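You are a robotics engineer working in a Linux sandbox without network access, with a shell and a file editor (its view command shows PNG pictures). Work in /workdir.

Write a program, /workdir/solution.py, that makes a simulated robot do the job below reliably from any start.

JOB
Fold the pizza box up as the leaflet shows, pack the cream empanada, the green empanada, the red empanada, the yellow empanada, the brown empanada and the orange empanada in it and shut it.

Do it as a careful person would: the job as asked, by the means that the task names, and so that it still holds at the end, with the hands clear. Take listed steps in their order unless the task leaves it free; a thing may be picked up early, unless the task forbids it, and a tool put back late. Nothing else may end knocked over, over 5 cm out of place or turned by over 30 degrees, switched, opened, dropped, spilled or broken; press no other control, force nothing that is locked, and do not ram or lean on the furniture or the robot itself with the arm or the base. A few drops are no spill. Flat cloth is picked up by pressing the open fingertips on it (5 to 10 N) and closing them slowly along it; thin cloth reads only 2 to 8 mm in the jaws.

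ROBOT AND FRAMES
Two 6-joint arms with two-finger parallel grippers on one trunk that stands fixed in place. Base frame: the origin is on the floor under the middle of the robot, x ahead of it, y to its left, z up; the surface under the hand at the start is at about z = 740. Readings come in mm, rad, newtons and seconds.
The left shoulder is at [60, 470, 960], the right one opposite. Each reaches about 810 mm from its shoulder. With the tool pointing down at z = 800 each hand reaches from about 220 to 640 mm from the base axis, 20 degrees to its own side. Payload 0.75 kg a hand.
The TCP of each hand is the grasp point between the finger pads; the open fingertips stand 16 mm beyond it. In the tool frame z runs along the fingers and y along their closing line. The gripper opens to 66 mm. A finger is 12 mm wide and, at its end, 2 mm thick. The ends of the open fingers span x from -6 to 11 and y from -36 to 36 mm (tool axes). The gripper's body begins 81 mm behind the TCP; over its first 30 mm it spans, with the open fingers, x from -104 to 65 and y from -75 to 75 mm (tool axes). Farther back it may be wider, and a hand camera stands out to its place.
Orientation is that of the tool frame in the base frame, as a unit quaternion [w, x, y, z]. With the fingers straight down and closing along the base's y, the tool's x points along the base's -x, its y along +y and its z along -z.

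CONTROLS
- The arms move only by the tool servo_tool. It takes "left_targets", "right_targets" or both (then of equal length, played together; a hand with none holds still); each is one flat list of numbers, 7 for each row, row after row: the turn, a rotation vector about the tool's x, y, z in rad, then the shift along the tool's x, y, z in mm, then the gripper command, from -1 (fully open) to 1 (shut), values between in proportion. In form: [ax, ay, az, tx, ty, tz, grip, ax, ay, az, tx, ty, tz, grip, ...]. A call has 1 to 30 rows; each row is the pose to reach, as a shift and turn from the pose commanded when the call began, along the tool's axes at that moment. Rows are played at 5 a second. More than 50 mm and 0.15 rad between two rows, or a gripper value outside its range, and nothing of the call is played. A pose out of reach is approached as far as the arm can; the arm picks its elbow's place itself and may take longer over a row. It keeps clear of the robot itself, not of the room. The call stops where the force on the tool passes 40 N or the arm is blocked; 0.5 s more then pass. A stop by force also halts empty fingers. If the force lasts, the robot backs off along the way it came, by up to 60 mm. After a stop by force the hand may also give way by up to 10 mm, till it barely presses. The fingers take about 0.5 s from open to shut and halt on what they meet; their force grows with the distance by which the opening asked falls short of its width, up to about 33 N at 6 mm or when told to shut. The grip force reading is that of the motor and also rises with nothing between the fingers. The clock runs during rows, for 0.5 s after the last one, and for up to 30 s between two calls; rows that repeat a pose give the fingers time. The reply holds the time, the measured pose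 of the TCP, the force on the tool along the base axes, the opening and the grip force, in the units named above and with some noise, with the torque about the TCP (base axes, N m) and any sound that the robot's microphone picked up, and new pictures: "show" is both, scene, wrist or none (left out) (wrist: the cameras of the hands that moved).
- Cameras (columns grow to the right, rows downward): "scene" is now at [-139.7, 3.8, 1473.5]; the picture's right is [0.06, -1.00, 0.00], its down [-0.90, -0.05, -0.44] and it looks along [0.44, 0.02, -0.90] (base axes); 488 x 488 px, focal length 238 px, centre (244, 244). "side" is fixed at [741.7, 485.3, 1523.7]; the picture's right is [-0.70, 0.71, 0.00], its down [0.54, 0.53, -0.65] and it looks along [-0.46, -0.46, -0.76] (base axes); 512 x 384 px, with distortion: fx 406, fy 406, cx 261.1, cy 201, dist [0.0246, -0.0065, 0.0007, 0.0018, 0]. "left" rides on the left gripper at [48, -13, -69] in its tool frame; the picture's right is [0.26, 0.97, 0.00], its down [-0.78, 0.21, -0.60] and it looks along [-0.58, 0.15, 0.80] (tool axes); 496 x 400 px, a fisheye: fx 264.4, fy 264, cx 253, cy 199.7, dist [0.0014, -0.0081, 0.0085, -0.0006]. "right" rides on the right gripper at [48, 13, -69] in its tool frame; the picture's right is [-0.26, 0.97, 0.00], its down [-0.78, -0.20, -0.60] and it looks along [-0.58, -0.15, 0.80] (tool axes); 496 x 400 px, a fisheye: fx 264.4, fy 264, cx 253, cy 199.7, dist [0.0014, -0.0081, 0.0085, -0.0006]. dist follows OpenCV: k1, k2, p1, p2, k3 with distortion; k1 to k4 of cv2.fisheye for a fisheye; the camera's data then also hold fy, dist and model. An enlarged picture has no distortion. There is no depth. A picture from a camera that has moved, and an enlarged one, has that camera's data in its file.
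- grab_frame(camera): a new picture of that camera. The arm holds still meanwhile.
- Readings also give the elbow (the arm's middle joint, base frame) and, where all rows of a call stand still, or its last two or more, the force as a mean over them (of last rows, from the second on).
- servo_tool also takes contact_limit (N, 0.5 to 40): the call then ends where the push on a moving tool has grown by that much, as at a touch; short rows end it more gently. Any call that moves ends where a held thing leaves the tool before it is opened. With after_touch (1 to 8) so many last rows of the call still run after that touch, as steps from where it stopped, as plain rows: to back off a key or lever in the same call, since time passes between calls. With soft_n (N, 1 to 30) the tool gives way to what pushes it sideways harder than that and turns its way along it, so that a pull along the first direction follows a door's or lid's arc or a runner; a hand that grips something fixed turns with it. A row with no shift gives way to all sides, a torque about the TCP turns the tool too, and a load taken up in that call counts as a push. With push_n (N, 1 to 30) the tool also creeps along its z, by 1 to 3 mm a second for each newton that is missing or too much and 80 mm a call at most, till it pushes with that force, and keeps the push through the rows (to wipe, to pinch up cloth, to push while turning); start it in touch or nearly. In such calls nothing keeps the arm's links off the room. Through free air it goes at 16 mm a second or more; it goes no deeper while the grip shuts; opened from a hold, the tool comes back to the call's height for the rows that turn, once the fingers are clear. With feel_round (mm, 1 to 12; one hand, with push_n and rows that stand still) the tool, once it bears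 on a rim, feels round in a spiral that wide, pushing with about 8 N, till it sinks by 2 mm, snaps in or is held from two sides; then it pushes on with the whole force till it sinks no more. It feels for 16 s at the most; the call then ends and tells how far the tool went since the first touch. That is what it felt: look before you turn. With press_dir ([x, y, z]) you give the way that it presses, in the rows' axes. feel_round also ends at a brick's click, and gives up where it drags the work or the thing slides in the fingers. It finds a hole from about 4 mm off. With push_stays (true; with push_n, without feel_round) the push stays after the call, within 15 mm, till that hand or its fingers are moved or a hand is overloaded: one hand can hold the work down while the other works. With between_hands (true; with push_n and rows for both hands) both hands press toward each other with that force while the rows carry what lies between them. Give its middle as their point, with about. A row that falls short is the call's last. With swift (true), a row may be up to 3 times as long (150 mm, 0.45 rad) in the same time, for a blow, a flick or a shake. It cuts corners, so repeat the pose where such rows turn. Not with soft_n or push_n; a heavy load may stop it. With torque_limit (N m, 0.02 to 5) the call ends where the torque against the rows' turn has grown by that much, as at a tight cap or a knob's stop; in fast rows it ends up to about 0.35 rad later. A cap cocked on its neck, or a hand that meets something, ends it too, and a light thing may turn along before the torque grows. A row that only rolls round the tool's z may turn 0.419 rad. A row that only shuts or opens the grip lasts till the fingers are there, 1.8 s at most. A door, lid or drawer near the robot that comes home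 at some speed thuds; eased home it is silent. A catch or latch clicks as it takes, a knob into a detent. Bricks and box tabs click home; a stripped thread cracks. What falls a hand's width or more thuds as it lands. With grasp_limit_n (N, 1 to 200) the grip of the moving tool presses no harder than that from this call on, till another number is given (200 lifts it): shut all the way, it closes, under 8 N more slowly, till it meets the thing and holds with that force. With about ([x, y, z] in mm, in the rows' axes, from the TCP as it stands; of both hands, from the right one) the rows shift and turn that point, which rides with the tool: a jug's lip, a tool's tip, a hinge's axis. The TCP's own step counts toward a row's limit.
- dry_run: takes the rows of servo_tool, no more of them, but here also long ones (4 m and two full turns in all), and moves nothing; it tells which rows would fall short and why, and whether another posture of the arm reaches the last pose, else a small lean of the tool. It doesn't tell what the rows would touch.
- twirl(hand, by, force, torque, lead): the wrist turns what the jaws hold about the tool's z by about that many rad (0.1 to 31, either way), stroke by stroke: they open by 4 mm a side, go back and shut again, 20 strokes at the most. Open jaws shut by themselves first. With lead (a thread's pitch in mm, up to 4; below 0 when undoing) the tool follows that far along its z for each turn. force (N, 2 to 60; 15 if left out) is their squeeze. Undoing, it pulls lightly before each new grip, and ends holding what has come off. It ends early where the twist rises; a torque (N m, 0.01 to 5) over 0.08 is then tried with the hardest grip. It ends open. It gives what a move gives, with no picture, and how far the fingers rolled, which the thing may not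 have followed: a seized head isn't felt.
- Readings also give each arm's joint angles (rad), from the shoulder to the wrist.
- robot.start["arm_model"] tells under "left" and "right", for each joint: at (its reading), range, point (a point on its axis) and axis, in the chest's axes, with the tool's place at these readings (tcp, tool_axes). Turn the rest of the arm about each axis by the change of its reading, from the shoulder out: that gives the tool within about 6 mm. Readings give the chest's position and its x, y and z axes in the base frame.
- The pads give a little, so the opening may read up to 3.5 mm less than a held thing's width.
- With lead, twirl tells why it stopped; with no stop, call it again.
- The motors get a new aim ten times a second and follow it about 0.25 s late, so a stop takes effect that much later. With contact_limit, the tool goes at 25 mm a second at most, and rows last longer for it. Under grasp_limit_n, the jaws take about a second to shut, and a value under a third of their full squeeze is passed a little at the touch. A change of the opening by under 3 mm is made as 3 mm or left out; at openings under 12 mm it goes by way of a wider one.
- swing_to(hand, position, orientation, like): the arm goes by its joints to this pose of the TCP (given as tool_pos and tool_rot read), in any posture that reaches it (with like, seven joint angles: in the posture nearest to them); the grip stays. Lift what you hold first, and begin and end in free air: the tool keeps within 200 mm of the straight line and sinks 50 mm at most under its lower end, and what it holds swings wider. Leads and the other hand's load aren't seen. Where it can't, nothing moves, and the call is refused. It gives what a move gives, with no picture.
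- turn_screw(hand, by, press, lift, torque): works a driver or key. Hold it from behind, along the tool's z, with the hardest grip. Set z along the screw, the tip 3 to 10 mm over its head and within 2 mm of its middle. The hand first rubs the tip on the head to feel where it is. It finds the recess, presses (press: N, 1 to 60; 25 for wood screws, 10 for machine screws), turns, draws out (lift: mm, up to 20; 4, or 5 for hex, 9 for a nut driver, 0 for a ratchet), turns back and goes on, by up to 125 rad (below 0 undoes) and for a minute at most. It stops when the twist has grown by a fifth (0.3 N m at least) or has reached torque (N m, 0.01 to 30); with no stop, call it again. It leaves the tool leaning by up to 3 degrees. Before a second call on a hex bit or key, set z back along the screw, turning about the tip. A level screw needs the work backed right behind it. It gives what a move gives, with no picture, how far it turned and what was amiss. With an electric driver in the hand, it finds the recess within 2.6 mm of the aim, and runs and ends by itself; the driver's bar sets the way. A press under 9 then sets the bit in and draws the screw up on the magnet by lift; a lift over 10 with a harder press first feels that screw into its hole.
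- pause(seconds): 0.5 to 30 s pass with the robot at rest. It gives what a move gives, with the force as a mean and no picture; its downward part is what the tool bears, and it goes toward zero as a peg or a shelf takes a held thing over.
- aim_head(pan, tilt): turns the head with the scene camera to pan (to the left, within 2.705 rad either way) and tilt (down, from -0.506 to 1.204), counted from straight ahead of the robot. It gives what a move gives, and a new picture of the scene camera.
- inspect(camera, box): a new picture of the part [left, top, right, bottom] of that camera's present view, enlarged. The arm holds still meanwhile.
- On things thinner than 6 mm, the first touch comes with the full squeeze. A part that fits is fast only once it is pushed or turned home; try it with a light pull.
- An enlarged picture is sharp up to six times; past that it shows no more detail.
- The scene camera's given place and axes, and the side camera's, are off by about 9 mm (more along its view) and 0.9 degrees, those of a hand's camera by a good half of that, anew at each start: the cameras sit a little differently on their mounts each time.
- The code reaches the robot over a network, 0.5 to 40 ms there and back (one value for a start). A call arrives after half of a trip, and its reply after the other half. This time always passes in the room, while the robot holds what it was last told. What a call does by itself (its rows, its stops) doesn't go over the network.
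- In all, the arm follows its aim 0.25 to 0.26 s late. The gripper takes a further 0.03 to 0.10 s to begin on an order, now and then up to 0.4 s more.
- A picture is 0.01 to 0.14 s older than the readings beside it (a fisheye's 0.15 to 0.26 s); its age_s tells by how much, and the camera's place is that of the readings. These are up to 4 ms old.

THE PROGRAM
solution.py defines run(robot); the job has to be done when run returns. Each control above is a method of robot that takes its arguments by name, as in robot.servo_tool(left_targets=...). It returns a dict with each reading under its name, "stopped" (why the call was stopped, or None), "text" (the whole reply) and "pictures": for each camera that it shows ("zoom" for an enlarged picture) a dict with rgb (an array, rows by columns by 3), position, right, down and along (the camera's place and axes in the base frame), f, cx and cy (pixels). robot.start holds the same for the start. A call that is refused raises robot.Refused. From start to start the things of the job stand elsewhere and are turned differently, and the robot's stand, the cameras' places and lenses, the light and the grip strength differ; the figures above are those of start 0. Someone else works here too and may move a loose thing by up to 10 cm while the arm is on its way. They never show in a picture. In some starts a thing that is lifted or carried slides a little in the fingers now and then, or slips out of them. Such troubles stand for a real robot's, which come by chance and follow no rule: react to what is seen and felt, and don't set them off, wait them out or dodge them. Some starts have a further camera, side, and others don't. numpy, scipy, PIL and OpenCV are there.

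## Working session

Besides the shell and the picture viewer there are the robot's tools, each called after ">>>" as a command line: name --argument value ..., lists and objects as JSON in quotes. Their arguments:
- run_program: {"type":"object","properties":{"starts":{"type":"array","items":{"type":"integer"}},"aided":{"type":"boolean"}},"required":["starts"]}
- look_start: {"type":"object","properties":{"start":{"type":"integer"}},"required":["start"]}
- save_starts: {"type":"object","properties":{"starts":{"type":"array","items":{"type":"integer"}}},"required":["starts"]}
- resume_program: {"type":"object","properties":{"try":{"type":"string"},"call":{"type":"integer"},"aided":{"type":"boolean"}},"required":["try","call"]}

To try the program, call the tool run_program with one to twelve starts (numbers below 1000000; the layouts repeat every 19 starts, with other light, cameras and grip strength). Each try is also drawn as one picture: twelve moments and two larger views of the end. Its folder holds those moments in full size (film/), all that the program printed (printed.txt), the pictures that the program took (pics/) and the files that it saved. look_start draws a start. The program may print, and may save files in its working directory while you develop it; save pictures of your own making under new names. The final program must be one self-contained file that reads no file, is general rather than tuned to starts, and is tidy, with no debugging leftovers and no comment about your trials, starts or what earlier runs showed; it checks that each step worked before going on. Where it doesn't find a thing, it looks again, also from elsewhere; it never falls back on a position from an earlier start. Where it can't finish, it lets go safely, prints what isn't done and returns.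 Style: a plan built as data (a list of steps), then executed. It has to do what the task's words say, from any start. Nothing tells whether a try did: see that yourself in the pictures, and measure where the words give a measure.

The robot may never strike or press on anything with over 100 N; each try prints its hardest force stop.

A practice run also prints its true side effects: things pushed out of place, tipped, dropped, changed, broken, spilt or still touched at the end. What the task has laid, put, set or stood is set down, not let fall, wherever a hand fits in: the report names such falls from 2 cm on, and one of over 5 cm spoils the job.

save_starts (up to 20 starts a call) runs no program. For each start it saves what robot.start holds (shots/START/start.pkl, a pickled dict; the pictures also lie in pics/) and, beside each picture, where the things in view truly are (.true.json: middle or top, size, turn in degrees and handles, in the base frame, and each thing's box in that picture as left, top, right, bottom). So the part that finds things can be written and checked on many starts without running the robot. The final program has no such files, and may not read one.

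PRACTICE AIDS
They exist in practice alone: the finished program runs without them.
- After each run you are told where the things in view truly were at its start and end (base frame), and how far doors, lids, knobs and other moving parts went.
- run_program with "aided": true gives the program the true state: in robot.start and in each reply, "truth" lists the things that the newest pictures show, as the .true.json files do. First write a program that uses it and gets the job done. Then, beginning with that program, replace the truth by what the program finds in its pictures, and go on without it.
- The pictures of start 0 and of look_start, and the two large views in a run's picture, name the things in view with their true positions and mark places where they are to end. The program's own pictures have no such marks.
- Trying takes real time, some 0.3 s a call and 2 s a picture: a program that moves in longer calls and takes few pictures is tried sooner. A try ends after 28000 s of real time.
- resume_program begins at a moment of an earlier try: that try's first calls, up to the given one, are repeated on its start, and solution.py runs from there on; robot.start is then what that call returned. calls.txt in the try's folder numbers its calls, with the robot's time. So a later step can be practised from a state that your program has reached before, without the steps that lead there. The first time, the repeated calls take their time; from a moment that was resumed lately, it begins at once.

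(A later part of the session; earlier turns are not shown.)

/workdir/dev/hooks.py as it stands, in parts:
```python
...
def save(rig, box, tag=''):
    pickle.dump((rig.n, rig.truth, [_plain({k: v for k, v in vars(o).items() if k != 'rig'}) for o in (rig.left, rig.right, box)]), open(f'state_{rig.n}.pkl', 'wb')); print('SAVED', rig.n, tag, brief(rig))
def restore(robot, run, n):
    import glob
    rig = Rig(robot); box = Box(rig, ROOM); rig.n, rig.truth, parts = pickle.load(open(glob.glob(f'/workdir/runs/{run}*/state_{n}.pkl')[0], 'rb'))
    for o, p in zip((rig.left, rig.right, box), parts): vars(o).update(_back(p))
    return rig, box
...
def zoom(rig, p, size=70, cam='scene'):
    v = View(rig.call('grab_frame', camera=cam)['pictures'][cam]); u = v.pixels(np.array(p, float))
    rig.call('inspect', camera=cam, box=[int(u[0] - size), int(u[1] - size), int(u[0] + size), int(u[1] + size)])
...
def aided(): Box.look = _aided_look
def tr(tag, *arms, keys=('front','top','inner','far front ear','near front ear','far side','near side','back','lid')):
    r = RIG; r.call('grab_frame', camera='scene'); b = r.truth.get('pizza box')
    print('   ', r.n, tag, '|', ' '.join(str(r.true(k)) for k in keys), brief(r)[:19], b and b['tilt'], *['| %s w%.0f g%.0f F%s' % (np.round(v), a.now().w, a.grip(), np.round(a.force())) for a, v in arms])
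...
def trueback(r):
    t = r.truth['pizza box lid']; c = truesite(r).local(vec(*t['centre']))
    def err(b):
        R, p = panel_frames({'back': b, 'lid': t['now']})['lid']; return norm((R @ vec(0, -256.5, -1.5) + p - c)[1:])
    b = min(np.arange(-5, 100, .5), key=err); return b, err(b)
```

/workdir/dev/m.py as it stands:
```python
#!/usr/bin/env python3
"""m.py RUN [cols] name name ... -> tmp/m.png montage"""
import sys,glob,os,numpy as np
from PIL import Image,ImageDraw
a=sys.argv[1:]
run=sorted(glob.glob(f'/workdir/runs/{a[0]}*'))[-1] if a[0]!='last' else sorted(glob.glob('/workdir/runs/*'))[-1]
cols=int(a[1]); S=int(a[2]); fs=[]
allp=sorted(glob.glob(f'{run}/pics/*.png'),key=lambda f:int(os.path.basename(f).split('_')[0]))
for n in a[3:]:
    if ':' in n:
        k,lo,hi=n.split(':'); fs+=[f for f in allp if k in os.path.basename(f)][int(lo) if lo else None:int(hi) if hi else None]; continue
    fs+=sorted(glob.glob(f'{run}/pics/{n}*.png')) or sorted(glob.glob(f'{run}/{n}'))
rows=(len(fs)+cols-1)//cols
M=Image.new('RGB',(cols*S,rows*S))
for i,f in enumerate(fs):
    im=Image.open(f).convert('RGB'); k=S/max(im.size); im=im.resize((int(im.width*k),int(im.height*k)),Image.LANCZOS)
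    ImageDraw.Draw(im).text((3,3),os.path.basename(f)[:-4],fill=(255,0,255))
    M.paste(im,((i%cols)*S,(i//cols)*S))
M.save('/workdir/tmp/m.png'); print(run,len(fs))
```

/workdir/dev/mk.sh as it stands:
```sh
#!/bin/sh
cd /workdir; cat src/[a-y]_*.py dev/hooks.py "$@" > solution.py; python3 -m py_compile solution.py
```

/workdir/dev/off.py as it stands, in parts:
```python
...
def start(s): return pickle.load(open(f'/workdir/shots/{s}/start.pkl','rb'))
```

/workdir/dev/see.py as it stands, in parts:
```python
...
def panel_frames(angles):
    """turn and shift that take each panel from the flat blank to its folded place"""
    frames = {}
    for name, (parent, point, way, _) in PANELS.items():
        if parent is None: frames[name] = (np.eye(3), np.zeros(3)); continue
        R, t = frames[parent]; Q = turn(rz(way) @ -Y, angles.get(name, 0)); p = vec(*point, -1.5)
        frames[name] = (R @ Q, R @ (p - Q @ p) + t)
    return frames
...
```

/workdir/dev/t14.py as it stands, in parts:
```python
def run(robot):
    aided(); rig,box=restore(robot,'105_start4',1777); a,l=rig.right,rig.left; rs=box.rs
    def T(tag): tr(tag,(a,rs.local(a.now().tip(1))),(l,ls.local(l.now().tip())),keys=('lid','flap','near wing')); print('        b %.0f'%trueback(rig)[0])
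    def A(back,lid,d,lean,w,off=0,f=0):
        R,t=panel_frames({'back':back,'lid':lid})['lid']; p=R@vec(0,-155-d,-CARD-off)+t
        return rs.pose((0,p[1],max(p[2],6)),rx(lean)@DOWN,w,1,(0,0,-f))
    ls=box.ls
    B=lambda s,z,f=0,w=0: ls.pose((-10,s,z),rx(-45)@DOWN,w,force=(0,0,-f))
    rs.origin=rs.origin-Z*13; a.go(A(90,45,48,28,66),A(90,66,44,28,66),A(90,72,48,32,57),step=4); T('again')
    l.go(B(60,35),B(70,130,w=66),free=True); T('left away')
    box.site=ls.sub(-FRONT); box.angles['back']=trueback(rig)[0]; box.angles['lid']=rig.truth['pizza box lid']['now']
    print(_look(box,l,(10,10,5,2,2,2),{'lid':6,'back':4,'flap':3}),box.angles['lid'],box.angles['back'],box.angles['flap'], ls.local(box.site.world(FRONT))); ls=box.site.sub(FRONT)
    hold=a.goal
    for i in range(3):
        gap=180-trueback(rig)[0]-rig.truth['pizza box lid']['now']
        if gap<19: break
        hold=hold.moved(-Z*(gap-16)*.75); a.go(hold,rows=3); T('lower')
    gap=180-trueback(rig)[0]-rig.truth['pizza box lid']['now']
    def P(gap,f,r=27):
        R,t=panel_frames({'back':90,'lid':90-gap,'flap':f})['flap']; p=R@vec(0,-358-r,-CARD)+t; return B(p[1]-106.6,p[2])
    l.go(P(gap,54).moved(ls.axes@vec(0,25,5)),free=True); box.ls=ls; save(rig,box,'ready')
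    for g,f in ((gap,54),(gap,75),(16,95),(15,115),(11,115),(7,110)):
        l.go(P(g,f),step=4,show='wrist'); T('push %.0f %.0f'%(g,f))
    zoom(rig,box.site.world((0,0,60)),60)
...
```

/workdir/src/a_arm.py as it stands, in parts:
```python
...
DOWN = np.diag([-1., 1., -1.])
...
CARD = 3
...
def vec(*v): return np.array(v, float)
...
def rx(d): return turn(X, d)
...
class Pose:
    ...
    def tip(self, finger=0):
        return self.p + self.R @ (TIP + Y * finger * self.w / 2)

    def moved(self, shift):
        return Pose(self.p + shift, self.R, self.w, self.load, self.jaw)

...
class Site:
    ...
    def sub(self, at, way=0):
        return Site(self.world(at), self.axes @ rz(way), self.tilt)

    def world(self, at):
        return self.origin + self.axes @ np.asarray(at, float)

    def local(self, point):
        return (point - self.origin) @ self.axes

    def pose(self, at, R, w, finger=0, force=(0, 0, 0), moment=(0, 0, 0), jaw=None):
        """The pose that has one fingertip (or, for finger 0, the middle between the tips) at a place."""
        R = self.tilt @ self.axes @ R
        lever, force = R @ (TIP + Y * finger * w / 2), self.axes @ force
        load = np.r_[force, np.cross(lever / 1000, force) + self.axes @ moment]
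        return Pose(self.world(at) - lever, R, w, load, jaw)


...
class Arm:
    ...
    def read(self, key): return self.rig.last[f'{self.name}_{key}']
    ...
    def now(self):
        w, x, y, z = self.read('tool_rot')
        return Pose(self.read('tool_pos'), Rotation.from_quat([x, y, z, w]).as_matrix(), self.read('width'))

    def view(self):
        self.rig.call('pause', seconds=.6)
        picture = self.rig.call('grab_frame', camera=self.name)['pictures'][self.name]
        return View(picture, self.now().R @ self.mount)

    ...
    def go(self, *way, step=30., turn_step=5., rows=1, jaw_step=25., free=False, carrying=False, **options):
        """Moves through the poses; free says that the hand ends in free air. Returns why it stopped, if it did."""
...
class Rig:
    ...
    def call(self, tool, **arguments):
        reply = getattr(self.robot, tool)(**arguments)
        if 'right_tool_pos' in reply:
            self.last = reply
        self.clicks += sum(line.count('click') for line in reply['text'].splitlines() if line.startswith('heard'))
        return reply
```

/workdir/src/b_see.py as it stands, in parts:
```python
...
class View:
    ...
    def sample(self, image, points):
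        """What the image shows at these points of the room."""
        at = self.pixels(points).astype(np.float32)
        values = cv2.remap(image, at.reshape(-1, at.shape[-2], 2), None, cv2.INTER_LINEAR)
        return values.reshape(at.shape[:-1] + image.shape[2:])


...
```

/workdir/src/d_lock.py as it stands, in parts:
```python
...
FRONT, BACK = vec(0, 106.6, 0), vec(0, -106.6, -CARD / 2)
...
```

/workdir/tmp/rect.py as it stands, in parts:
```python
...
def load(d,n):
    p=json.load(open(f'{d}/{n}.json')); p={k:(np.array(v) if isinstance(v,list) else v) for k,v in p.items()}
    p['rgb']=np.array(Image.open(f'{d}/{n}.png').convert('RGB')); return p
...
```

>>> resume_program --try "105_start4" --call 1777 --aided true

```text
start 4: the program ran to its end; ended at 2275 s after 41 calls; force stops 0; side effects: pz box lid is still touched; picture: runs/107_start4/film.png
truly, at the start (base frame, mm): pizza box middle [359.0, -200.0, 741.0], turned 179.0 degrees; empanada middle [427.0, 194.0, 754.0], turned -91.0 degrees; pizza box inside top [359.0, -201.0, 743.0], turned 179.0 degrees; empanada middle [436.0, 292.0, 754.0], turned -101.0 degrees; empanada middle [505.0, 187.0, 754.0], turned -98.0 degrees; empanada middle [514.0, 285.0, 754.0], turned -88.0 degrees; empanada middle [582.0, 179.0, 754.0], turned -90.0 degrees; empanada middle [592.0, 278.0, 754.0], turned -99.0 degrees; baking sheet middle [508.0, 236.0, 744.0], turned -95.0 degrees; pizza box front wall middle [360.0, -69.0, 741.0], turned to -0.0 degrees (shut 90.0, open 0.0); pizza box wall top middle [360.0, -42.0, 741.0], turned to 0.0 degrees (shut 90.0, open 0.0); pizza box inner wall middle [360.0, -15.0, 741.0], turned to 0.0 degrees (shut 90.0, open 0.0); pizza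 box right front ear middle [234.0, -66.0, 741.0], turned to -0.0 degrees (shut 90.0, open 0.0); pizza box left front ear middle [485.0, -69.0, 741.0], turned to -0.0 degrees (shut 90.0, open 0.0); pizza box right side middle [233.0, -199.0, 741.0], turned to 0.0 degrees (shut 90.0, open 0.0); pizza box left side middle [484.0, -201.0, 741.0], turned to 0.0 degrees (shut 90.0, open 0.0)
truly, at the end (base frame, mm): pizza box middle [329.0, -210.0, 741.0], turned -178.0 degrees; empanada middle [427.0, 194.0, 754.0], turned -91.0 degrees; pizza box inside top [329.0, -212.0, 743.0], turned -178.0 degrees; empanada middle [436.0, 292.0, 754.0], turned -101.0 degrees; empanada middle [505.0, 187.0, 754.0], turned -98.0 degrees; empanada middle [514.0, 285.0, 754.0], turned -88.0 degrees; empanada middle [582.0, 179.0, 754.0], turned -90.0 degrees; empanada middle [592.0, 278.0, 754.0], turned -99.0 degrees; pizza box lid middle [332.0, -281.0, 870.0], turned to 58.3 degrees (shut 90.0, open 0.0); pizza box left lid wing middle [426.0, -260.0, 862.0], turned to 96.4 degrees (shut 90.0, open 0.0); pizza box back wall middle [333.0, -327.0, 763.0], turned to 64.9 degrees (shut 90.0, open 0.0); pizza box wall top middle [326.0, -107.0, 790.0], turned to 88.2 degrees (shut 90.0, open 0.0); pizza box right lid wing middle [235.0, -267.0, 862.0], turned to 94.3 degrees (shut 90.0, open 0.0); pizza box front wall middle [325.0, -103.0, 766.0], turned to 89.4 degrees (shut 90.0, open 0.0); pizza box inner wall middle [326.0, -110.0, 766.0], turned to 91.0 degrees (shut 90.0, open 0.0); pizza box right back ear middle [258.0, -316.0, 766.0], turned to 89.0 degrees (shut 90.0, open 0.0)
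truly, parts that move: pizza box front wall turns from 90 (shut) to 0 (open) degrees: -0 at the start, -0 to 90.5 on the way, 89.4 at the end; pizza box wall top turns from 90 (shut) to 0 (open) degrees: 0 at the start, 0 to 88.4 on the way, 88.2 at the end; pizza box inner wall turns from 90 (shut) to 0 (open) degrees: 0 at the start, 0 to 91 on the way, 91 at the end; pizza box right front ear turns from 90 (shut) to 0 (open) degrees: -0 at the start, -0 to 89.6 on the way, 89.6 at the end; pizza box left front ear turns from 90 (shut) to 0 (open) degrees: -0 at the start, -0 to -0 on the way, -0 at the end; pizza box right side turns from 90 (shut) to 0 (open) degrees: 0 at the start, 0 to 89.2 on the way, 89.2 at the end; pizza box left side turns from 90 (shut) to 0 (open) degrees: 0 at the start, 0 to 0 on the way, 0 at the end; pizza box left back ear turns from 90 (shut) to 0 (open) degrees: 101.3 at the start, 101.3 to 101.3 on the way, 101.3 at the end
    1779 again | 78 53 94' [331, -212, 741] -1 0 | [  1. -64.  61.] w56 g0 F[ 1. -2.  3.] | [-6.  5. 27.] w0 g19 F[-2.  4.  2.]
        b 91
    1781 left away | 78 53 94' [331, -212, 741] -1 0 | [  1. -63.  61.] w57 g0 F[ 0. -0.  3.] | [-10.  70. 129.] w66 g0 F[-1.  0. -2.]
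        b 91
True 78.30550320156658 90.21602200944197 52.844911074356624 [ 1.1 -8.4 -0.4]
SAVED 1784 ready [331, -212, 741] -1 fs=89' ns=89 fw=96' nw=94 flap=53 front=89 top=88 inner=91 back=91 lid=78 ffe=90' nfe=90' fbe=101' nbe=94'
    1786 push 12 54 | 77 76 94 [331, -212, 741] -1 0 | [  1. -63.  61.] w57 g0 F[-0. -1.  3.] | [-7. 10. 69.] w0 g17 F[-4.  6.  1.]
        b 90
    1788 push 12 75 | 79 80 94 [330, -217, 741] 0  0 | [  2. -66.  60.] w57 g1 F[-0. -3.  2.] | [-4.  5. 61.] w0 g17 F[-4. 10.  5.]
        b 91
    1790 push 16 95 | 80 78 94 [330, -217, 741] 0  0 | [  3. -67.  60.] w57 g1 F[-1. -6.  5.] | [ 3. -1. 75.] w0 g17 F[-3. 13.  4.]
        b 90
    1792 push 15 115 | 83 74 94 [334, -221, 741] 0  0 | [  6. -72.  59.] w58 g2 F[  0. -10.   5.] | [ 8. -8. 76.] w0 g17 F[-6. 20. 10.]
        b 86
    1794 push 11 115 | 83 74 94 [335, -223, 741] 0  0 | [  8. -74.  59.] w58 g2 F[  2. -11.   6.] | [ 10. -10.  76.] w0 g16 F[-5. 21. 19.]
        b 86
    1796 push 7 110 | 83 74 94 [336, -225, 741] 0  0 | [  9. -76.  59.] w58 g3 F[  1. -13.   8.] | [ 12. -11.  76.] w0 g17 F[-6. 25. 26.]
        b 86
    1800 off | 81 54 94 [329, -216, 741] 2  0 | [  2. -66.  60.] w57 g0 F[ 1. -1.  1.] | [-12.  15.  77.] w0 g17 F[ 4. -5. -2.]
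        b 90
    1802 right off | 79 54 94 [327, -215, 741] 1  0 | [  2. -80. 122.] w57 g0 F[-0. -0. -3.] | [-12.  15.  77.] w0 g16 F[ 2. -5. -2.]
        b 89
    1808 home | 91 -2 94 [330, -213, 741] 2  0 | [  3. -62.  61.] w57 g1 F[-3. -3.  3.] | [ -8. -36.  57.] w0 g16 F[ 2. -3. 14.]
        b 88
    1812 clear | 58 32 94 [329, -210, 741] 2  0 | [  1. -81. 123.] w57 g0 F[ 0.  0. -4.] | [ -9.  60. 144.] w0 g17 F[ 2. -4. -2.]
        b 65
    1816 wait | 58 32' 94 [329, -210, 741] 2  0 | [  1. -81. 123.] w57 g0 F[-0.  0. -2.] | [ -9.  60. 143.] w0 g16 F[ 4. -5. -1.]
        b 65
    1818 wait | 58 32' 94 [329, -210, 741] 2  0 | [  1. -81. 123.] w57 g0 F[ 0.  1. -2.] | [ -9.  60. 143.] w0 g16 F[ 3. -4. -2.]
        b 65
```

```bash
cd /workdir; python3 - <<'EOF'
s=open('dev/t14.py').read()
s=s.replace("A(90,66,44,28,66),A(90,72,48,32,57)","A(90,60,44,30,66),A(90,65,48,34,58)").replace("; ls=box.site.sub(FRONT)","; ls=ls.sub((0,1.7,0))").replace("if gap<19","if gap<22")
open('dev/t14.py','w').write(s)
EOF
sh dev/mk.sh dev/t14.py; python3 dev/m.py 107 3 400 left:0:3
```

```text
/workdir/runs/107_start4 3
```

>>> resume_program --try "105_start4" --call 1777 --aided true

```text
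start 4: the program ran to its end; ended at 2274 s after 41 calls; force stops 0; side effects: none; picture: runs/108_start4/film.png
truly, at the start (base frame, mm): pizza box middle [359.0, -200.0, 741.0], turned 179.0 degrees; empanada middle [427.0, 194.0, 754.0], turned -91.0 degrees; pizza box inside top [359.0, -201.0, 743.0], turned 179.0 degrees; empanada middle [436.0, 292.0, 754.0], turned -101.0 degrees; empanada middle [505.0, 187.0, 754.0], turned -98.0 degrees; empanada middle [514.0, 285.0, 754.0], turned -88.0 degrees; empanada middle [582.0, 179.0, 754.0], turned -90.0 degrees; empanada middle [592.0, 278.0, 754.0], turned -99.0 degrees; baking sheet middle [508.0, 236.0, 744.0], turned -95.0 degrees; pizza box front wall middle [360.0, -69.0, 741.0], turned to -0.0 degrees (shut 90.0, open 0.0); pizza box wall top middle [360.0, -42.0, 741.0], turned to 0.0 degrees (shut 90.0, open 0.0); pizza box inner wall middle [360.0, -15.0, 741.0], turned to 0.0 degrees (shut 90.0, open 0.0); pizza box right front ear middle [234.0, -66.0, 741.0], turned to -0.0 degrees (shut 90.0, open 0.0); pizza box left front ear middle [485.0, -69.0, 741.0], turned to -0.0 degrees (shut 90.0, open 0.0); pizza box right side middle [233.0, -199.0, 741.0], turned to 0.0 degrees (shut 90.0, open 0.0); pizza box left side middle [484.0, -201.0, 741.0], turned to 0.0 degrees (shut 90.0, open 0.0)
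truly, at the end (base frame, mm): pizza box middle [325.0, -156.0, 741.0], turned -176.0 degrees; empanada middle [427.0, 194.0, 754.0], turned -91.0 degrees; pizza box inside top [325.0, -158.0, 743.0], turned -176.0 degrees; empanada middle [436.0, 292.0, 754.0], turned -101.0 degrees; empanada middle [505.0, 187.0, 754.0], turned -98.0 degrees; empanada middle [514.0, 285.0, 754.0], turned -88.0 degrees; empanada middle [582.0, 179.0, 754.0], turned -90.0 degrees; empanada middle [592.0, 278.0, 754.0], turned -99.0 degrees; pizza box lid middle [333.0, -284.0, 880.0], turned to 44.2 degrees (shut 90.0, open 0.0); pizza box left lid wing middle [427.0, -258.0, 882.0], turned to 96.5 degrees (shut 90.0, open 0.0); pizza box wall top middle [318.0, -53.0, 790.0], turned to 88.3 degrees (shut 90.0, open 0.0); pizza box back wall middle [333.0, -278.0, 760.0], turned to 50.9 degrees (shut 90.0, open 0.0); pizza box front wall middle [318.0, -50.0, 766.0], turned to 89.4 degrees (shut 90.0, open 0.0); pizza box inner wall middle [318.0, -57.0, 766.0], turned to 90.8 degrees (shut 90.0, open 0.0); pizza box left back ear middle [406.0, -253.0, 766.0], turned to 91.9 degrees (shut 90.0, open 0.0); pizza box right lid wing middle [237.0, -271.0, 882.0], turned to 94.4 degrees (shut 90.0, open 0.0)
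truly, parts that move: pizza box front wall turns from 90 (shut) to 0 (open) degrees: -0 at the start, -0 to 90.1 on the way, 89.4 at the end; pizza box wall top turns from 90 (shut) to 0 (open) degrees: 0 at the start, 0 to 88.4 on the way, 88.3 at the end; pizza box inner wall turns from 90 (shut) to 0 (open) degrees: 0 at the start, 0 to 90.8 on the way, 90.8 at the end; pizza box right front ear turns from 90 (shut) to 0 (open) degrees: -0 at the start, -0 to 89.6 on the way, 89.6 at the end; pizza box left front ear turns from 90 (shut) to 0 (open) degrees: -0 at the start, -0 to -0 on the way, -0 at the end; pizza box right side turns from 90 (shut) to 0 (open) degrees: 0 at the start, 0 to 89.2 on the way, 89.2 at the end; pizza box left side turns from 90 (shut) to 0 (open) degrees: 0 at the start, 0 to 89.2 on the way, 89.2 at the end; pizza box left back ear turns from 90 (shut) to 0 (open) degrees: 101.3 at the start, 91 to 101.3 on the way, 91.9 at the end
    1779 again | 71 53 94' [331, -212, 741] -1 0 | [ -0. -65.  65.] w58 g0 F[ 0. -2.  3.] | [-6.  5. 27.] w0 g19 F[-2.  4.  2.]
        b 90
    1781 left away | 71 53 94' [331, -212, 741] -1 0 | [ -0. -64.  66.] w58 g0 F[-0. -0.  3.] | [-10.  70. 129.] w66 g0 F[-1.  0. -2.]
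        b 90
  [1783] weak fit (43, np.float64(0.32))
False 70.9 90.5 53.2 [0. 0. 0.]
SAVED 1784 ready [331, -212, 741] -1 fs=89 ns=89 fw=96' nw=94 flap=53 front=89 top=88 inner=91 back=91 lid=71 ffe=90' nfe=90' fbe=101' nbe=94'
    1786 push 19 54 | 71 59 94 [331, -212, 741] -1 0 | [ -0. -64.  66.] w58 g0 F[-0. -1.  2.] | [-8.  4. 98.] w0 g17 F[-4.  6.  1.]
        b 90
    1788 push 19 75 | 72 70 94 [331, -214, 741] -1 0 | [ -1. -64.  65.] w58 g0 F[-0.  0.  2.] | [-8. -2. 89.] w0 g17 F[-3.  5.  2.]
        b 90
    1790 push 16 95 | 74 88 94 [331, -214, 741] -1 0 | [ -1. -64.  65.] w59 g0 F[-1. -1.  2.] | [-6. -9. 78.] w0 g16 F[-2.  5.  3.]
        b 90
    1792 push 15 115 | 73 103 94 [331, -214, 741] -1 0 | [ -1. -64.  65.] w59 g0 F[-0. -1.  3.] | [ -5. -17.  73.] w0 g17 F[-3.  8.  2.]
        b 90
    1794 push 11 115 | 74 96 94 [331, -214, 741] -1 0 | [ -1. -64.  65.] w58 g0 F[-0. -1.  2.] | [ -6. -17.  59.] w0 g17 F[1. 0. 2.]
        b 90
    1796 push 7 110 | 73 90 94 [331, -214, 741] 0  0 | [ -1. -64.  65.] w59 g1 F[ 0. -1.  2.] | [ -8. -17.  51.] w0 g17 F[-1.  4.  8.]
        b 90
    1800 off | 75 54 94 [329, -207, 741] 0  0 | [ -1. -64.  66.] w59 g1 F[ 1. -0.  2.] | [-12.   8.  54.] w0 g17 F[ 3. -5. -3.]
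        b 86
    1802 right off | 49 54' 94 [327, -186, 741] 2  0 | [  2. -82. 128.] w58 g0 F[-0.  0. -3.] | [-12.   8.  54.] w0 g17 F[ 3. -4. -2.]
        b 60
    1808 home | 60 54' 94' [327, -161, 741] 4  0 | [  4. -65.  67.] w58 g1 F[-3. -3.  2.] | [-15. -26.  29.] w0 g17 F[-0. -0.  1.]
        b 64
    1812 clear | 44 54' 94 [325, -156, 741] 4  0 | [  1. -83. 129.] w58 g0 F[-1.  0. -2.] | [ -9.  59. 143.] w0 g16 F[ 2. -4. -1.]
        b 51
    1816 wait | 44 54' 94 [325, -156, 741] 4  0 | [  1. -83. 129.] w58 g0 F[-1.  0. -3.] | [ -9.  60. 143.] w0 g17 F[ 3. -4. -2.]
        b 51
    1818 wait | 44 54' 94 [325, -156, 741] 4  0 | [  1. -83. 129.] w58 g0 F[ 0.  0. -3.] | [ -9.  60. 143.] w0 g17 F[ 3. -4. -1.]
        b 51
```

```bash
cd /workdir; cat > dev/t15.py <<'EOF'
def run(robot):
    aided(); rig,box=restore(robot,'108_start4',1784); a,l=rig.right,rig.left; rs=box.rs; ls=box.ls
    def T(tag): tr(tag+' b %.0f'%trueback(rig)[0],(a,rs.local(a.now().tip(1))),(l,ls.local(l.now().tip())),keys=('lid','flap','near wing'))
    B=lambda s,z,f=0,w=0: ls.pose((-10,s,z),rx(-45)@DOWN,w,force=(0,0,-f))
    def P(gap,f,r=27):
        R,t=panel_frames({'back':90,'lid':90-gap,'flap':f})['flap']; p=R@vec(0,-358-r,-CARD)+t; return B(p[1]-106.6,p[2])
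    hold=a.goal
    l.go(P(19,54),P(19,80),P(18,112),step=4); T('pushed')
    for g,r in ((15,27),(11,24),(7,14)):
        a.go(hold.moved(-Z*(19-g)*.8),rows=2); T('right'); l.go(P(g,112,r),step=4); T('left')
    zoom(rig,box.site.world((0,0,60)),60)
    p=ls.local(l.now().tip()); l.go(B(p[1]+25,p[2]+6),step=3); T('off')
    a.go(hold.moved(-Z*20),step=2); T('down'); save(rig,box,'down')
    l.go(B(20,110),B(-30,100),free=True); l.go(B(-30,51),B(-30,51,10),step=5); T('home')
    l.go(B(-30,60),step=3); T('left off'); a.go(hold.moved(vec(0,-8,-10)),hold.moved(vec(0,-20,60)),step=3); l.go(B(60,150)); T('clear')
    zoom(rig,box.site.world((0,0,60)),60)
    for i in range(2): rig.call('pause',seconds=15); T('wait')
EOF
sh dev/mk.sh dev/t15.py
```

```text
(no output)
```

>>> resume_program --try "108_start4" --call 1784 --aided true

```text
start 4: the program ran to its end; ended at 2271 s after 34 calls; force stops 0; side effects: none; picture: runs/109_start4/film.png
truly, at the start (base frame, mm): pizza box middle [359.0, -200.0, 741.0], turned 179.0 degrees; empanada middle [427.0, 194.0, 754.0], turned -91.0 degrees; pizza box inside top [359.0, -201.0, 743.0], turned 179.0 degrees; empanada middle [436.0, 292.0, 754.0], turned -101.0 degrees; empanada middle [505.0, 187.0, 754.0], turned -98.0 degrees; empanada middle [514.0, 285.0, 754.0], turned -88.0 degrees; empanada middle [582.0, 179.0, 754.0], turned -90.0 degrees; empanada middle [592.0, 278.0, 754.0], turned -99.0 degrees; baking sheet middle [508.0, 236.0, 744.0], turned -95.0 degrees; pizza box front wall middle [360.0, -69.0, 741.0], turned to -0.0 degrees (shut 90.0, open 0.0); pizza box wall top middle [360.0, -42.0, 741.0], turned to 0.0 degrees (shut 90.0, open 0.0); pizza box inner wall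 middle [360.0, -15.0, 741.0], turned to 0.0 degrees (shut 90.0, open 0.0); pizza box right front ear middle [234.0, -66.0, 741.0], turned to -0.0 degrees (shut 90.0, open 0.0); pizza box left front ear middle [485.0, -69.0, 741.0], turned to -0.0 degrees (shut 90.0, open 0.0); pizza box right side middle [233.0, -199.0, 741.0], turned to 0.0 degrees (shut 90.0, open 0.0); pizza box left side middle [484.0, -201.0, 741.0], turned to 0.0 degrees (shut 90.0, open 0.0)
truly, at the end (base frame, mm): pizza box middle [331.0, -215.0, 741.0], turned 179.0 degrees; empanada middle [427.0, 194.0, 754.0], turned -91.0 degrees; pizza box inside top [331.0, -217.0, 743.0], turned 179.0 degrees; empanada middle [436.0, 292.0, 754.0], turned -101.0 degrees; empanada middle [505.0, 187.0, 754.0], turned -98.0 degrees; empanada middle [514.0, 285.0, 754.0], turned -88.0 degrees; empanada middle [582.0, 179.0, 754.0], turned -90.0 degrees; empanada middle [592.0, 278.0, 754.0], turned -99.0 degrees; pizza box back wall middle [330.0, -323.0, 766.0], turned to 87.5 degrees (shut 90.0, open 0.0); pizza box left back ear middle [405.0, -320.0, 766.0], turned to 89.5 degrees (shut 90.0, open 0.0); pizza box wall top middle [332.0, -112.0, 790.0], turned to 88.3 degrees (shut 90.0, open 0.0); pizza box lid middle [331.0, -223.0, 786.0], turned to 94.3 degrees (shut 90.0, open 0.0); pizza box front wall middle [332.0, -109.0, 766.0], turned to 89.4 degrees (shut 90.0, open 0.0); pizza box right back ear middle [256.0, -318.0, 766.0], turned to 89.5 degrees (shut 90.0, open 0.0); pizza box inner wall middle [332.0, -116.0, 766.0], turned to 90.8 degrees (shut 90.0, open 0.0); pizza box lid flap middle [332.0, -120.0, 763.0], turned to 85.4 degrees (shut 90.0, open 0.0)
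truly, parts that move: pizza box front wall turns from 90 (shut) to 0 (open) degrees: -0 at the start, -0 to 89.4 on the way, 89.4 at the end; pizza box wall top turns from 90 (shut) to 0 (open) degrees: 0 at the start, 0 to 88.4 on the way, 88.3 at the end; pizza box inner wall turns from 90 (shut) to 0 (open) degrees: 0 at the start, 0 to 90.8 on the way, 90.8 at the end; pizza box right front ear turns from 90 (shut) to 0 (open) degrees: -0 at the start, -0 to 89.6 on the way, 89.6 at the end; pizza box left front ear turns from 90 (shut) to 0 (open) degrees: -0 at the start, -0 to -0 on the way, -0 at the end; pizza box right side turns from 90 (shut) to 0 (open) degrees: 0 at the start, 0 to 0 on the way, 0 at the end; pizza box left side turns from 90 (shut) to 0 (open) degrees: 0 at the start, 0 to 0 on the way, 0 at the end; pizza box left back ear turns from 90 (shut) to 0 (open) degrees: 101.3 at the start, 89.5 to 101.3 on the way, 89.5 at the end
    1786 pushed b 90 | 73 100 94' [331, -214, 741] -1 0 | [ -1. -64.  65.] w58 g0 F[-1. -2.  3.] | [ -5. -16.  82.] w0 g16 F[-2.  7.  1.]
    1788 right b 90 | 75 100 94' [331, -214, 741] 0  0 | [ -0. -64.  63.] w59 g1 F[-0. -2.  6.] | [ -5. -16.  82.] w0 g17 F[-3.  6.  1.]
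    1790 left b 90 | 77 100 94' [331, -214, 741] 0  0 | [ -0. -65.  63.] w59 g1 F[-0. -1.  4.] | [ -7. -15.  72.] w0 g16 F[1. 1. 1.]
    1792 right b 88 | 80 98 94' [332, -215, 741] 0  0 | [  0. -65.  60.] w59 g1 F[-1. -2.  6.] | [ -7. -15.  72.] w0 g17 F[0. 1. 1.]
    1794 left b 88 | 84 97 94' [332, -215, 741] 0  0 | [  0. -65.  58.] w59 g0 F[ 0. -2.  2.] | [ -8. -14.  60.] w0 g16 F[0. 2. 2.]
    1796 right b 88 | 85 96 94' [332, -215, 741] 0  0 | [  0. -65.  57.] w59 g1 F[-0. -2.  6.] | [ -8. -14.  59.] w0 g17 F[0. 1. 1.]
    1798 left b 88 | 86 91 94' [332, -215, 741] 0  0 | [  0. -65.  57.] w59 g1 F[-1. -1.  4.] | [ -9. -12.  56.] w0 g17 F[1. 0. 2.]
    1802 off b 87 | 86 90 94' [332, -214, 741] 0  0 | [  0. -65.  57.] w59 g1 F[ 0. -1.  4.] | [-14.  13.  57.] w0 g16 F[ 4. -6. -2.]
    1804 down b 88 | 94 86 94' [332, -214, 741] 0  0 | [ -0. -64.  49.] w59 g2 F[-1.  0.  8.] | [-13.  13.  57.] w0 g17 F[ 3. -5. -3.]
SAVED 1804 down [332, -214, 741] 0 fs=89' ns=89' fw=96' nw=94' flap=86 front=89 top=88 inner=91 back=88 lid=94 ffe=90' nfe=90 fbe=90 nbe=94'
    1807 home b 88 | 94 85 94' [332, -214, 741] 0  0 | [  0. -64.  49.] w59 g1 F[-0. -1.  9.] | [-13. -33.  48.] w0 g16 F[-1.  0.  9.]
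    1809 left off b 88 | 94 85 94' [332, -214, 741] 0  0 | [  0. -64.  49.] w59 g2 F[-1. -0.  9.] | [-13. -31.  50.] w0 g17 F[ 2. -3. -3.]
    1812 clear b 88 | 94 85 94' [331, -215, 741] -1 0 | [  1. -83. 128.] w58 g0 F[-1.  1. -3.] | [ -8.  60. 143.] w0 g17 F[ 4. -4. -1.]
    1816 wait b 88 | 94 85 94' [331, -215, 741] -1 0 | [  2. -83. 128.] w58 g0 F[-0.  1. -2.] | [ -8.  62. 143.] w0 g16 F[ 3. -5. -2.]
    1818 wait b 88 | 94 85 94' [331, -215, 741] -1 0 | [  2. -83. 128.] w58 g0 F[-1.  1. -2.] | [ -8.  62. 143.] w0 g17 F[ 4. -4. -2.]
```

```bash
cd /workdir; python3 dev/m.py 109 2 500 zoom::
```

```text
/workdir/runs/109_start4 2
```

View /workdir/tmp/m.png

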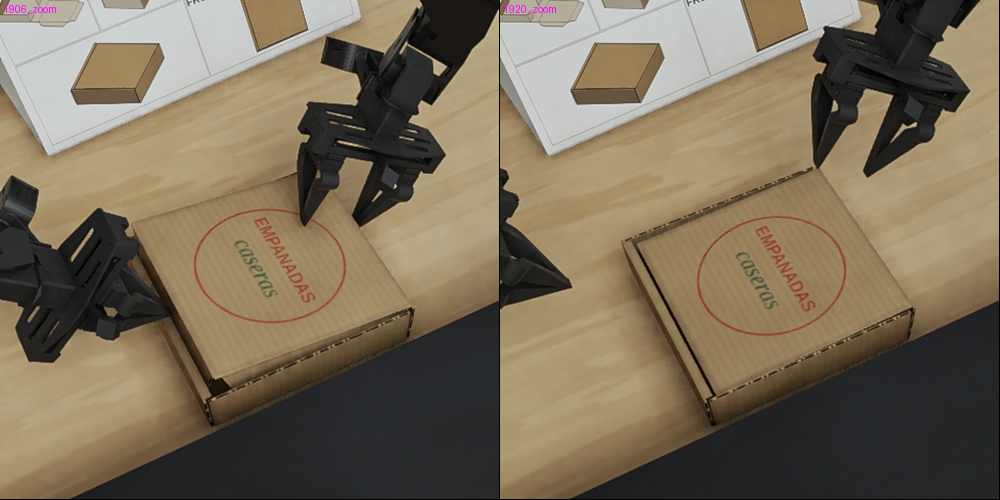

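```bash
cd /workdir; ls shots; ls shots/0 shots/0/pics; cat > dev/top.py <<'EOF'
import pickle,sys,json,glob
exec(open('/workdir/src/a_arm.py').read()); exec(open('/workdir/src/b_see.py').read())
ims=[]
for n in map(int,sys.argv[1:]):
    s=pickle.load(open(f'/workdir/shots/{n}/start.pkl','rb')); v=View(s['pictures']['scene'])
    xs,ys=np.meshgrid(np.arange(900,50,-3.),np.arange(600,-1000,-3.),indexing='ij')
    im=v.sample(v.rgb,np.stack([xs,ys,xs*0+741],-1)).copy()
    for x in range(200,900,100): cv2.line(im,(0,int((900-x)/3)),(8,int((900-x)/3)),(255,0,0)); cv2.putText(im,str(x),(9,int((900-x)/3)+3),0,.3,(255,0,0))
    for y in range(-800,600,200): cv2.putText(im,'|%d'%y,(int((600-y)/3),280),0,.3,(255,0,0))
    cv2.putText(im,str(n),(490,20),0,.7,(255,0,255),2); ims.append(im)
while len(ims)%3: ims.append(ims[0]*0)
cv2.imwrite('/workdir/tmp/m.png',np.vstack([np.hstack(ims[i:i+3]) for i in range(0,len(ims),3)])[...,::-1])
EOF
python3 dev/top.py 0 1 2 3 5 6 8 10 11 13 14 18
```

```text
0
1
10
11
12
13
14
15
16
17
18
2
3
4
5
6
7
8
9
shots/0:
pics
start.pkl

shots/0/pics:
000_left.json
000_left.png
000_left.true.json
000_right.json
000_right.png
000_right.true.json
000_scene.json
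000_scene.png
000_scene.true.json
000_side.json
000_side.png
000_side.true.json
```

View /workdir/tmp/m.png

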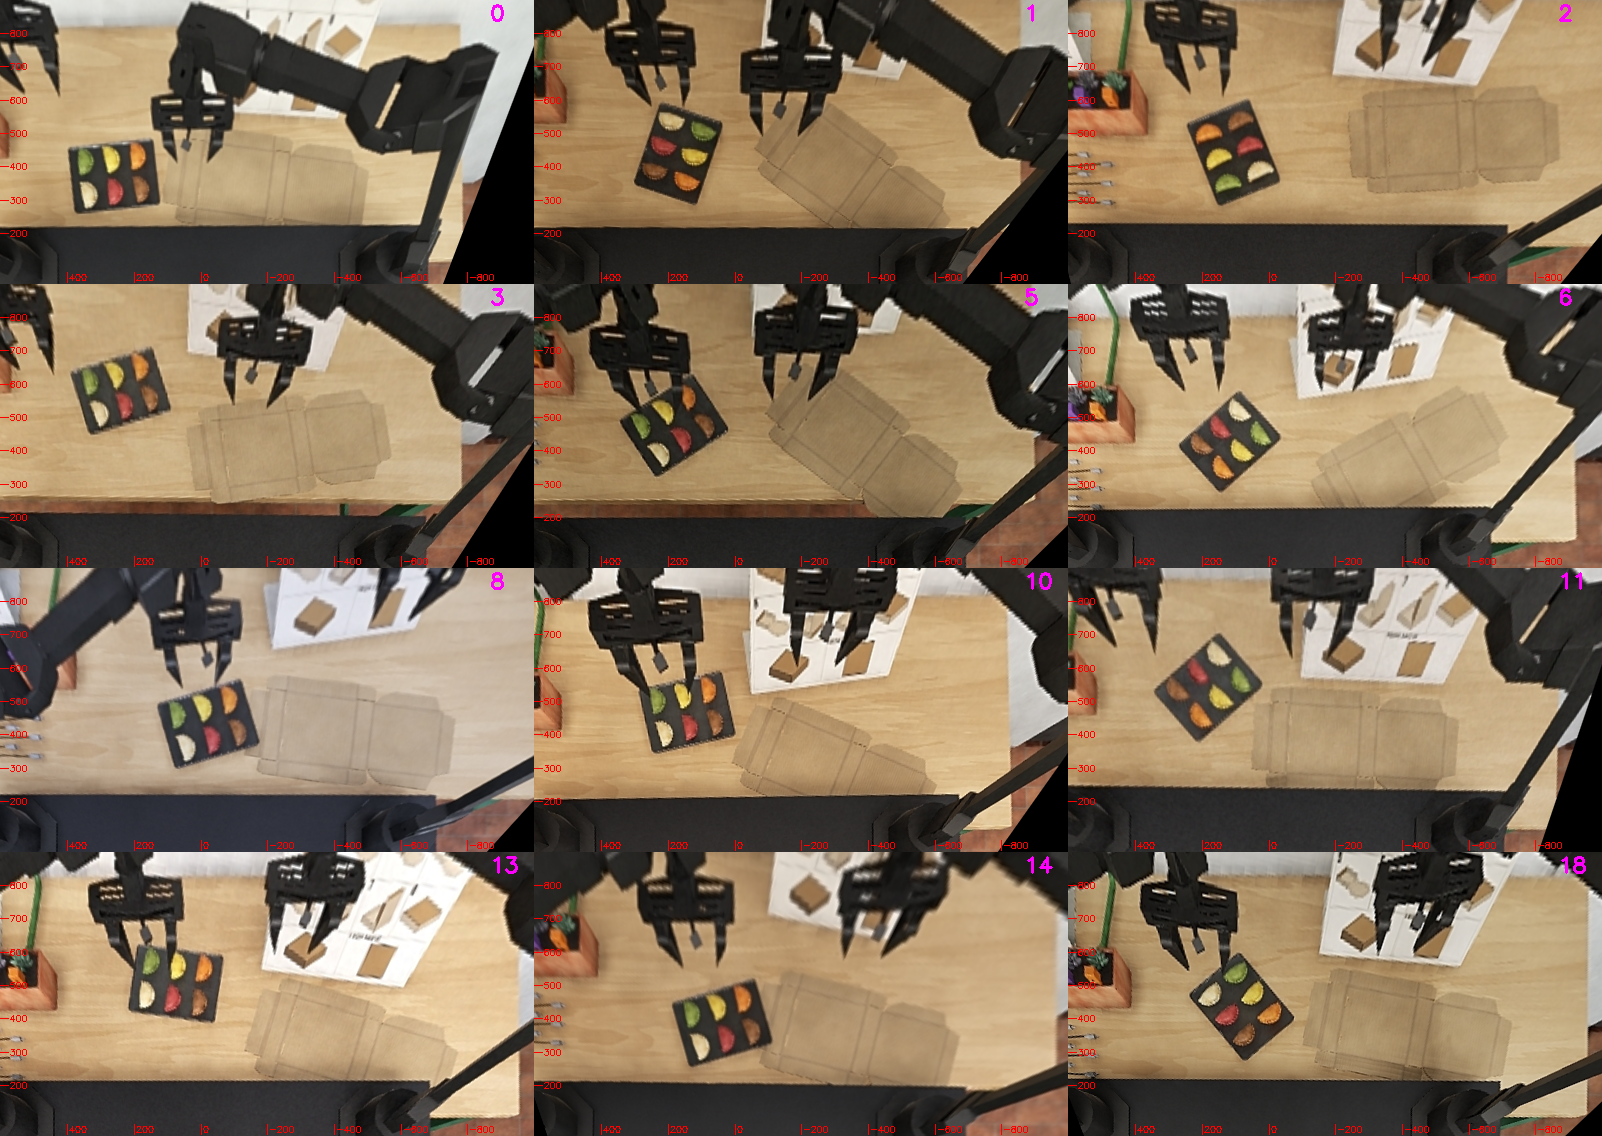

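```bash
cd /workdir; cat dev/off.py; cat dev/fits.py; for d in runs/*; do n=$(ls $d/fit_*.pkl 2>/dev/null | wc -l); [ $n -gt 0 ] && echo -n "$(basename $d):$n "; done; df -h /workdir | tail -1; python3 -c "import torch" ; python3 -c "import sklearn"; python3 -c "import numba"; cat shots/0/pics/000_right.true.json | head -c 1500; cat shots/0/pics/000_right.json
```

```text
import sys,json,glob,re,pickle,time
for f in ('a_arm','b_see'): exec(open(f'/workdir/src/{f}.py').read())
np.set_printoptions(precision=1, suppress=True, linewidth=170)
from PIL import Image
def q2r(q): return Rotation.from_quat([q[1], q[2], q[3], q[0]]).as_matrix()
def load(f):
    p=json.load(open(f[:-4]+'.json')); p['rgb']=np.array(Image.open(f).convert('RGB')); return p
def overlay(v,r,k=1,tag=''):
    im=cv2.resize(v.rgb,None,fx=k,fy=k,interpolation=cv2.INTER_CUBIC); mid,run,_=folded_pieces(panel_frames(r['angles']))
    for i,q in zip(r['seen'],r['match']):
        a,b=(v.pixels(r['c']+np.array([mid[i]-run[i]*.25,mid[i]+run[i]*.25])@r['B'].T)+.5)*k-.5
        cv2.line(im,tuple((a*16).astype(int)),tuple((b*16).astype(int)),(0,90,255) if q>.2 else (255,0,0),1,cv2.LINE_AA,4)
    cv2.putText(im,tag,(5,18),0,.55,(255,0,255),1); return im
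def montage(ims,cols,f='/workdir/tmp/m.png'):
    h=max(i.shape[0] for i in ims); w=max(i.shape[1] for i in ims); M=np.zeros(((len(ims)+cols-1)//cols*h,cols*w,3),np.uint8)
    for n,i in enumerate(ims): M[n//cols*h:n//cols*h+i.shape[0],n%cols*w:n%cols*w+i.shape[1]]=i
    Image.fromarray(M).save(f)
def things(s):
    seen={}
    for cam in ('scene','right','left','side'):
        try: T=json.load(open(f'/workdir/shots/{s}/pics/000_{cam}.true.json'))
        except: continue
        for t in (T if isinstance(T,list) else T['things']): seen[t['name']+(str(t['centre']) if t['name']=='empanada' else '')]=t
    return seen
def truebox(s):
    t=things(s)['pizza box']; return vec(*t['centre'][:2],743),rz(t['yaw']-180)
def start(s): return pickle.load(open(f'/workdir/shots/{s}/start.pkl','rb'))
exec(open('/workdir/dev/off.py').read())
run=sorted(glob.glob(f'/workdir/runs/{sys.argv[1]}*'))[-1]; ims=[]
for n in sys.argv[2:]:
    cam,p,a,r,T=pickle.load(open(f'{run}/fit_{n}.pkl','rb')); v=View(cam); v.p=p; r=fit_blank(v,*a)
    ims.append(overlay(v,r,1,n+' %.2f '%r['match'].mean()+' '.join('%.0f'%r['angles'][k] for k in a[5])))
montage(ims,3)
068_start7:89 069_start4:66 070_start4:11 070_start7:11 071_start4:67 071_start7:61 072_start4:35 073_start4:19 074_start4:18 075_start4:4 076_start4:4 079_start4:2 086_start4:43 087_start4:2 088_start4:15 089_start4:2 090_start4:8 091_start4:20 092_start4:3 093_start4:1 094_start4:7 095_start4:11 096_start4:3 097_start4:3 098_start4:7 099_start4:8 100_start4:5 101_start4:5 102_start4:2 103_start4:2 104_start4:3 105_start4:2 106_start4:1 107_start4:1 108_start4:1 /dev/vda        252G  2.3G   79G   3% /
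{"time_s": 0.0, "things": [{"name": "pizza box", "centre": [362.0, -110.0, 741.0], "size": [203.0, 213.0, 3.0], "yaw": 172.0, "tilt": 0, "foot_top_z": [740.0, 743.0], "box": [72, 90, 263, 245]}, {"name": "empanada", "centre": [316.0, 323.0, 754.0], "size": [76.0, 41.0, 21.0], "yaw": -170.0, "tilt": 0, "foot_top_z": [744.0, 765.0], "box": [462, 53, 504, 121]}, {"name": "pizza box inside", "top": [362.0, -112.0, 743.0], "size": [176.0, 176.0], "yaw": 172.0}, {"name": "empanada", "centre": [414.0, 334.0, 754.0], "size": [76.0, 41.0, 21.0], "yaw": -180.0, "tilt": 0, "foot_top_z": [744.0, 765.0], "box": [465, 125, 496, 177]}, {"name": "empanada", "centre": [324.0, 246.0, 754.0], "size": [76.0, 41.0, 21.0], "yaw": -177.0, "tilt": 0, "foot_top_z": [744.0, 765.0], "box": [423, 63, 466, 132]}, {"name": "empanada", "centre": [422.0, 256.0, 754.0], "size": [76.0, 41.0, 21.0], "yaw": -167.0, "tilt": 0, "foot_top_z": [744.0, 765.0], "box": [429, 138, 457, 180]}, {"name": "empanada", "centre": [332.0, 168.0, 754.0], "size": [76.0, 41.0, 21.0], "yaw": -169.0, "tilt": 0, "foot_top_z": [744.0, 765.0], "box": [372, 75, 413, 142]}, {"name": "empanada", "centre": [430.0, 179.0, 754.0], "size": [76.0, 41.0, 21.0], "yaw": -178.0, "tilt": 0, "foot_top_z": [744.0, 765.0], "box": [396, 155, 413, 167]}, {"name": "pizza box right front ear", "centre": [256.0, 39.0, 741.0], "handles": [[264.0, 61.0, 741.0]], "moves": "turns", "axis": [0.99, -0.14, 0.0], "pivot": [252.0, 10.0, 741.0], "now": -0.0, "shut_{"position": [239.1, 19.7, 1011.3], "right": [0.2494, 0.9681, -0.0234], "down": [0.784, -0.1877, 0.5917], "along": [0.5684, -0.1659, -0.8058], "f": 264.4, "cx": 253.0, "cy": 199.7, "fy": 264.0, "dist": [0.0014, -0.0081, 0.0085, -0.0006], "model": "fisheye", "age_s": 0.251}Traceback (most recent call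 last):
  File "<string>", line 1, in <module>
    import torch
ModuleNotFoundError: No module named 'torch'
Traceback (most recent call last):
  File "<string>", line 1, in <module>
    import sklearn
ModuleNotFoundError: No module named 'sklearn'
Traceback (most recent call last):
  File "<string>", line 1, in <module>
    import numba
ModuleNotFoundError: No module named 'numba'
```

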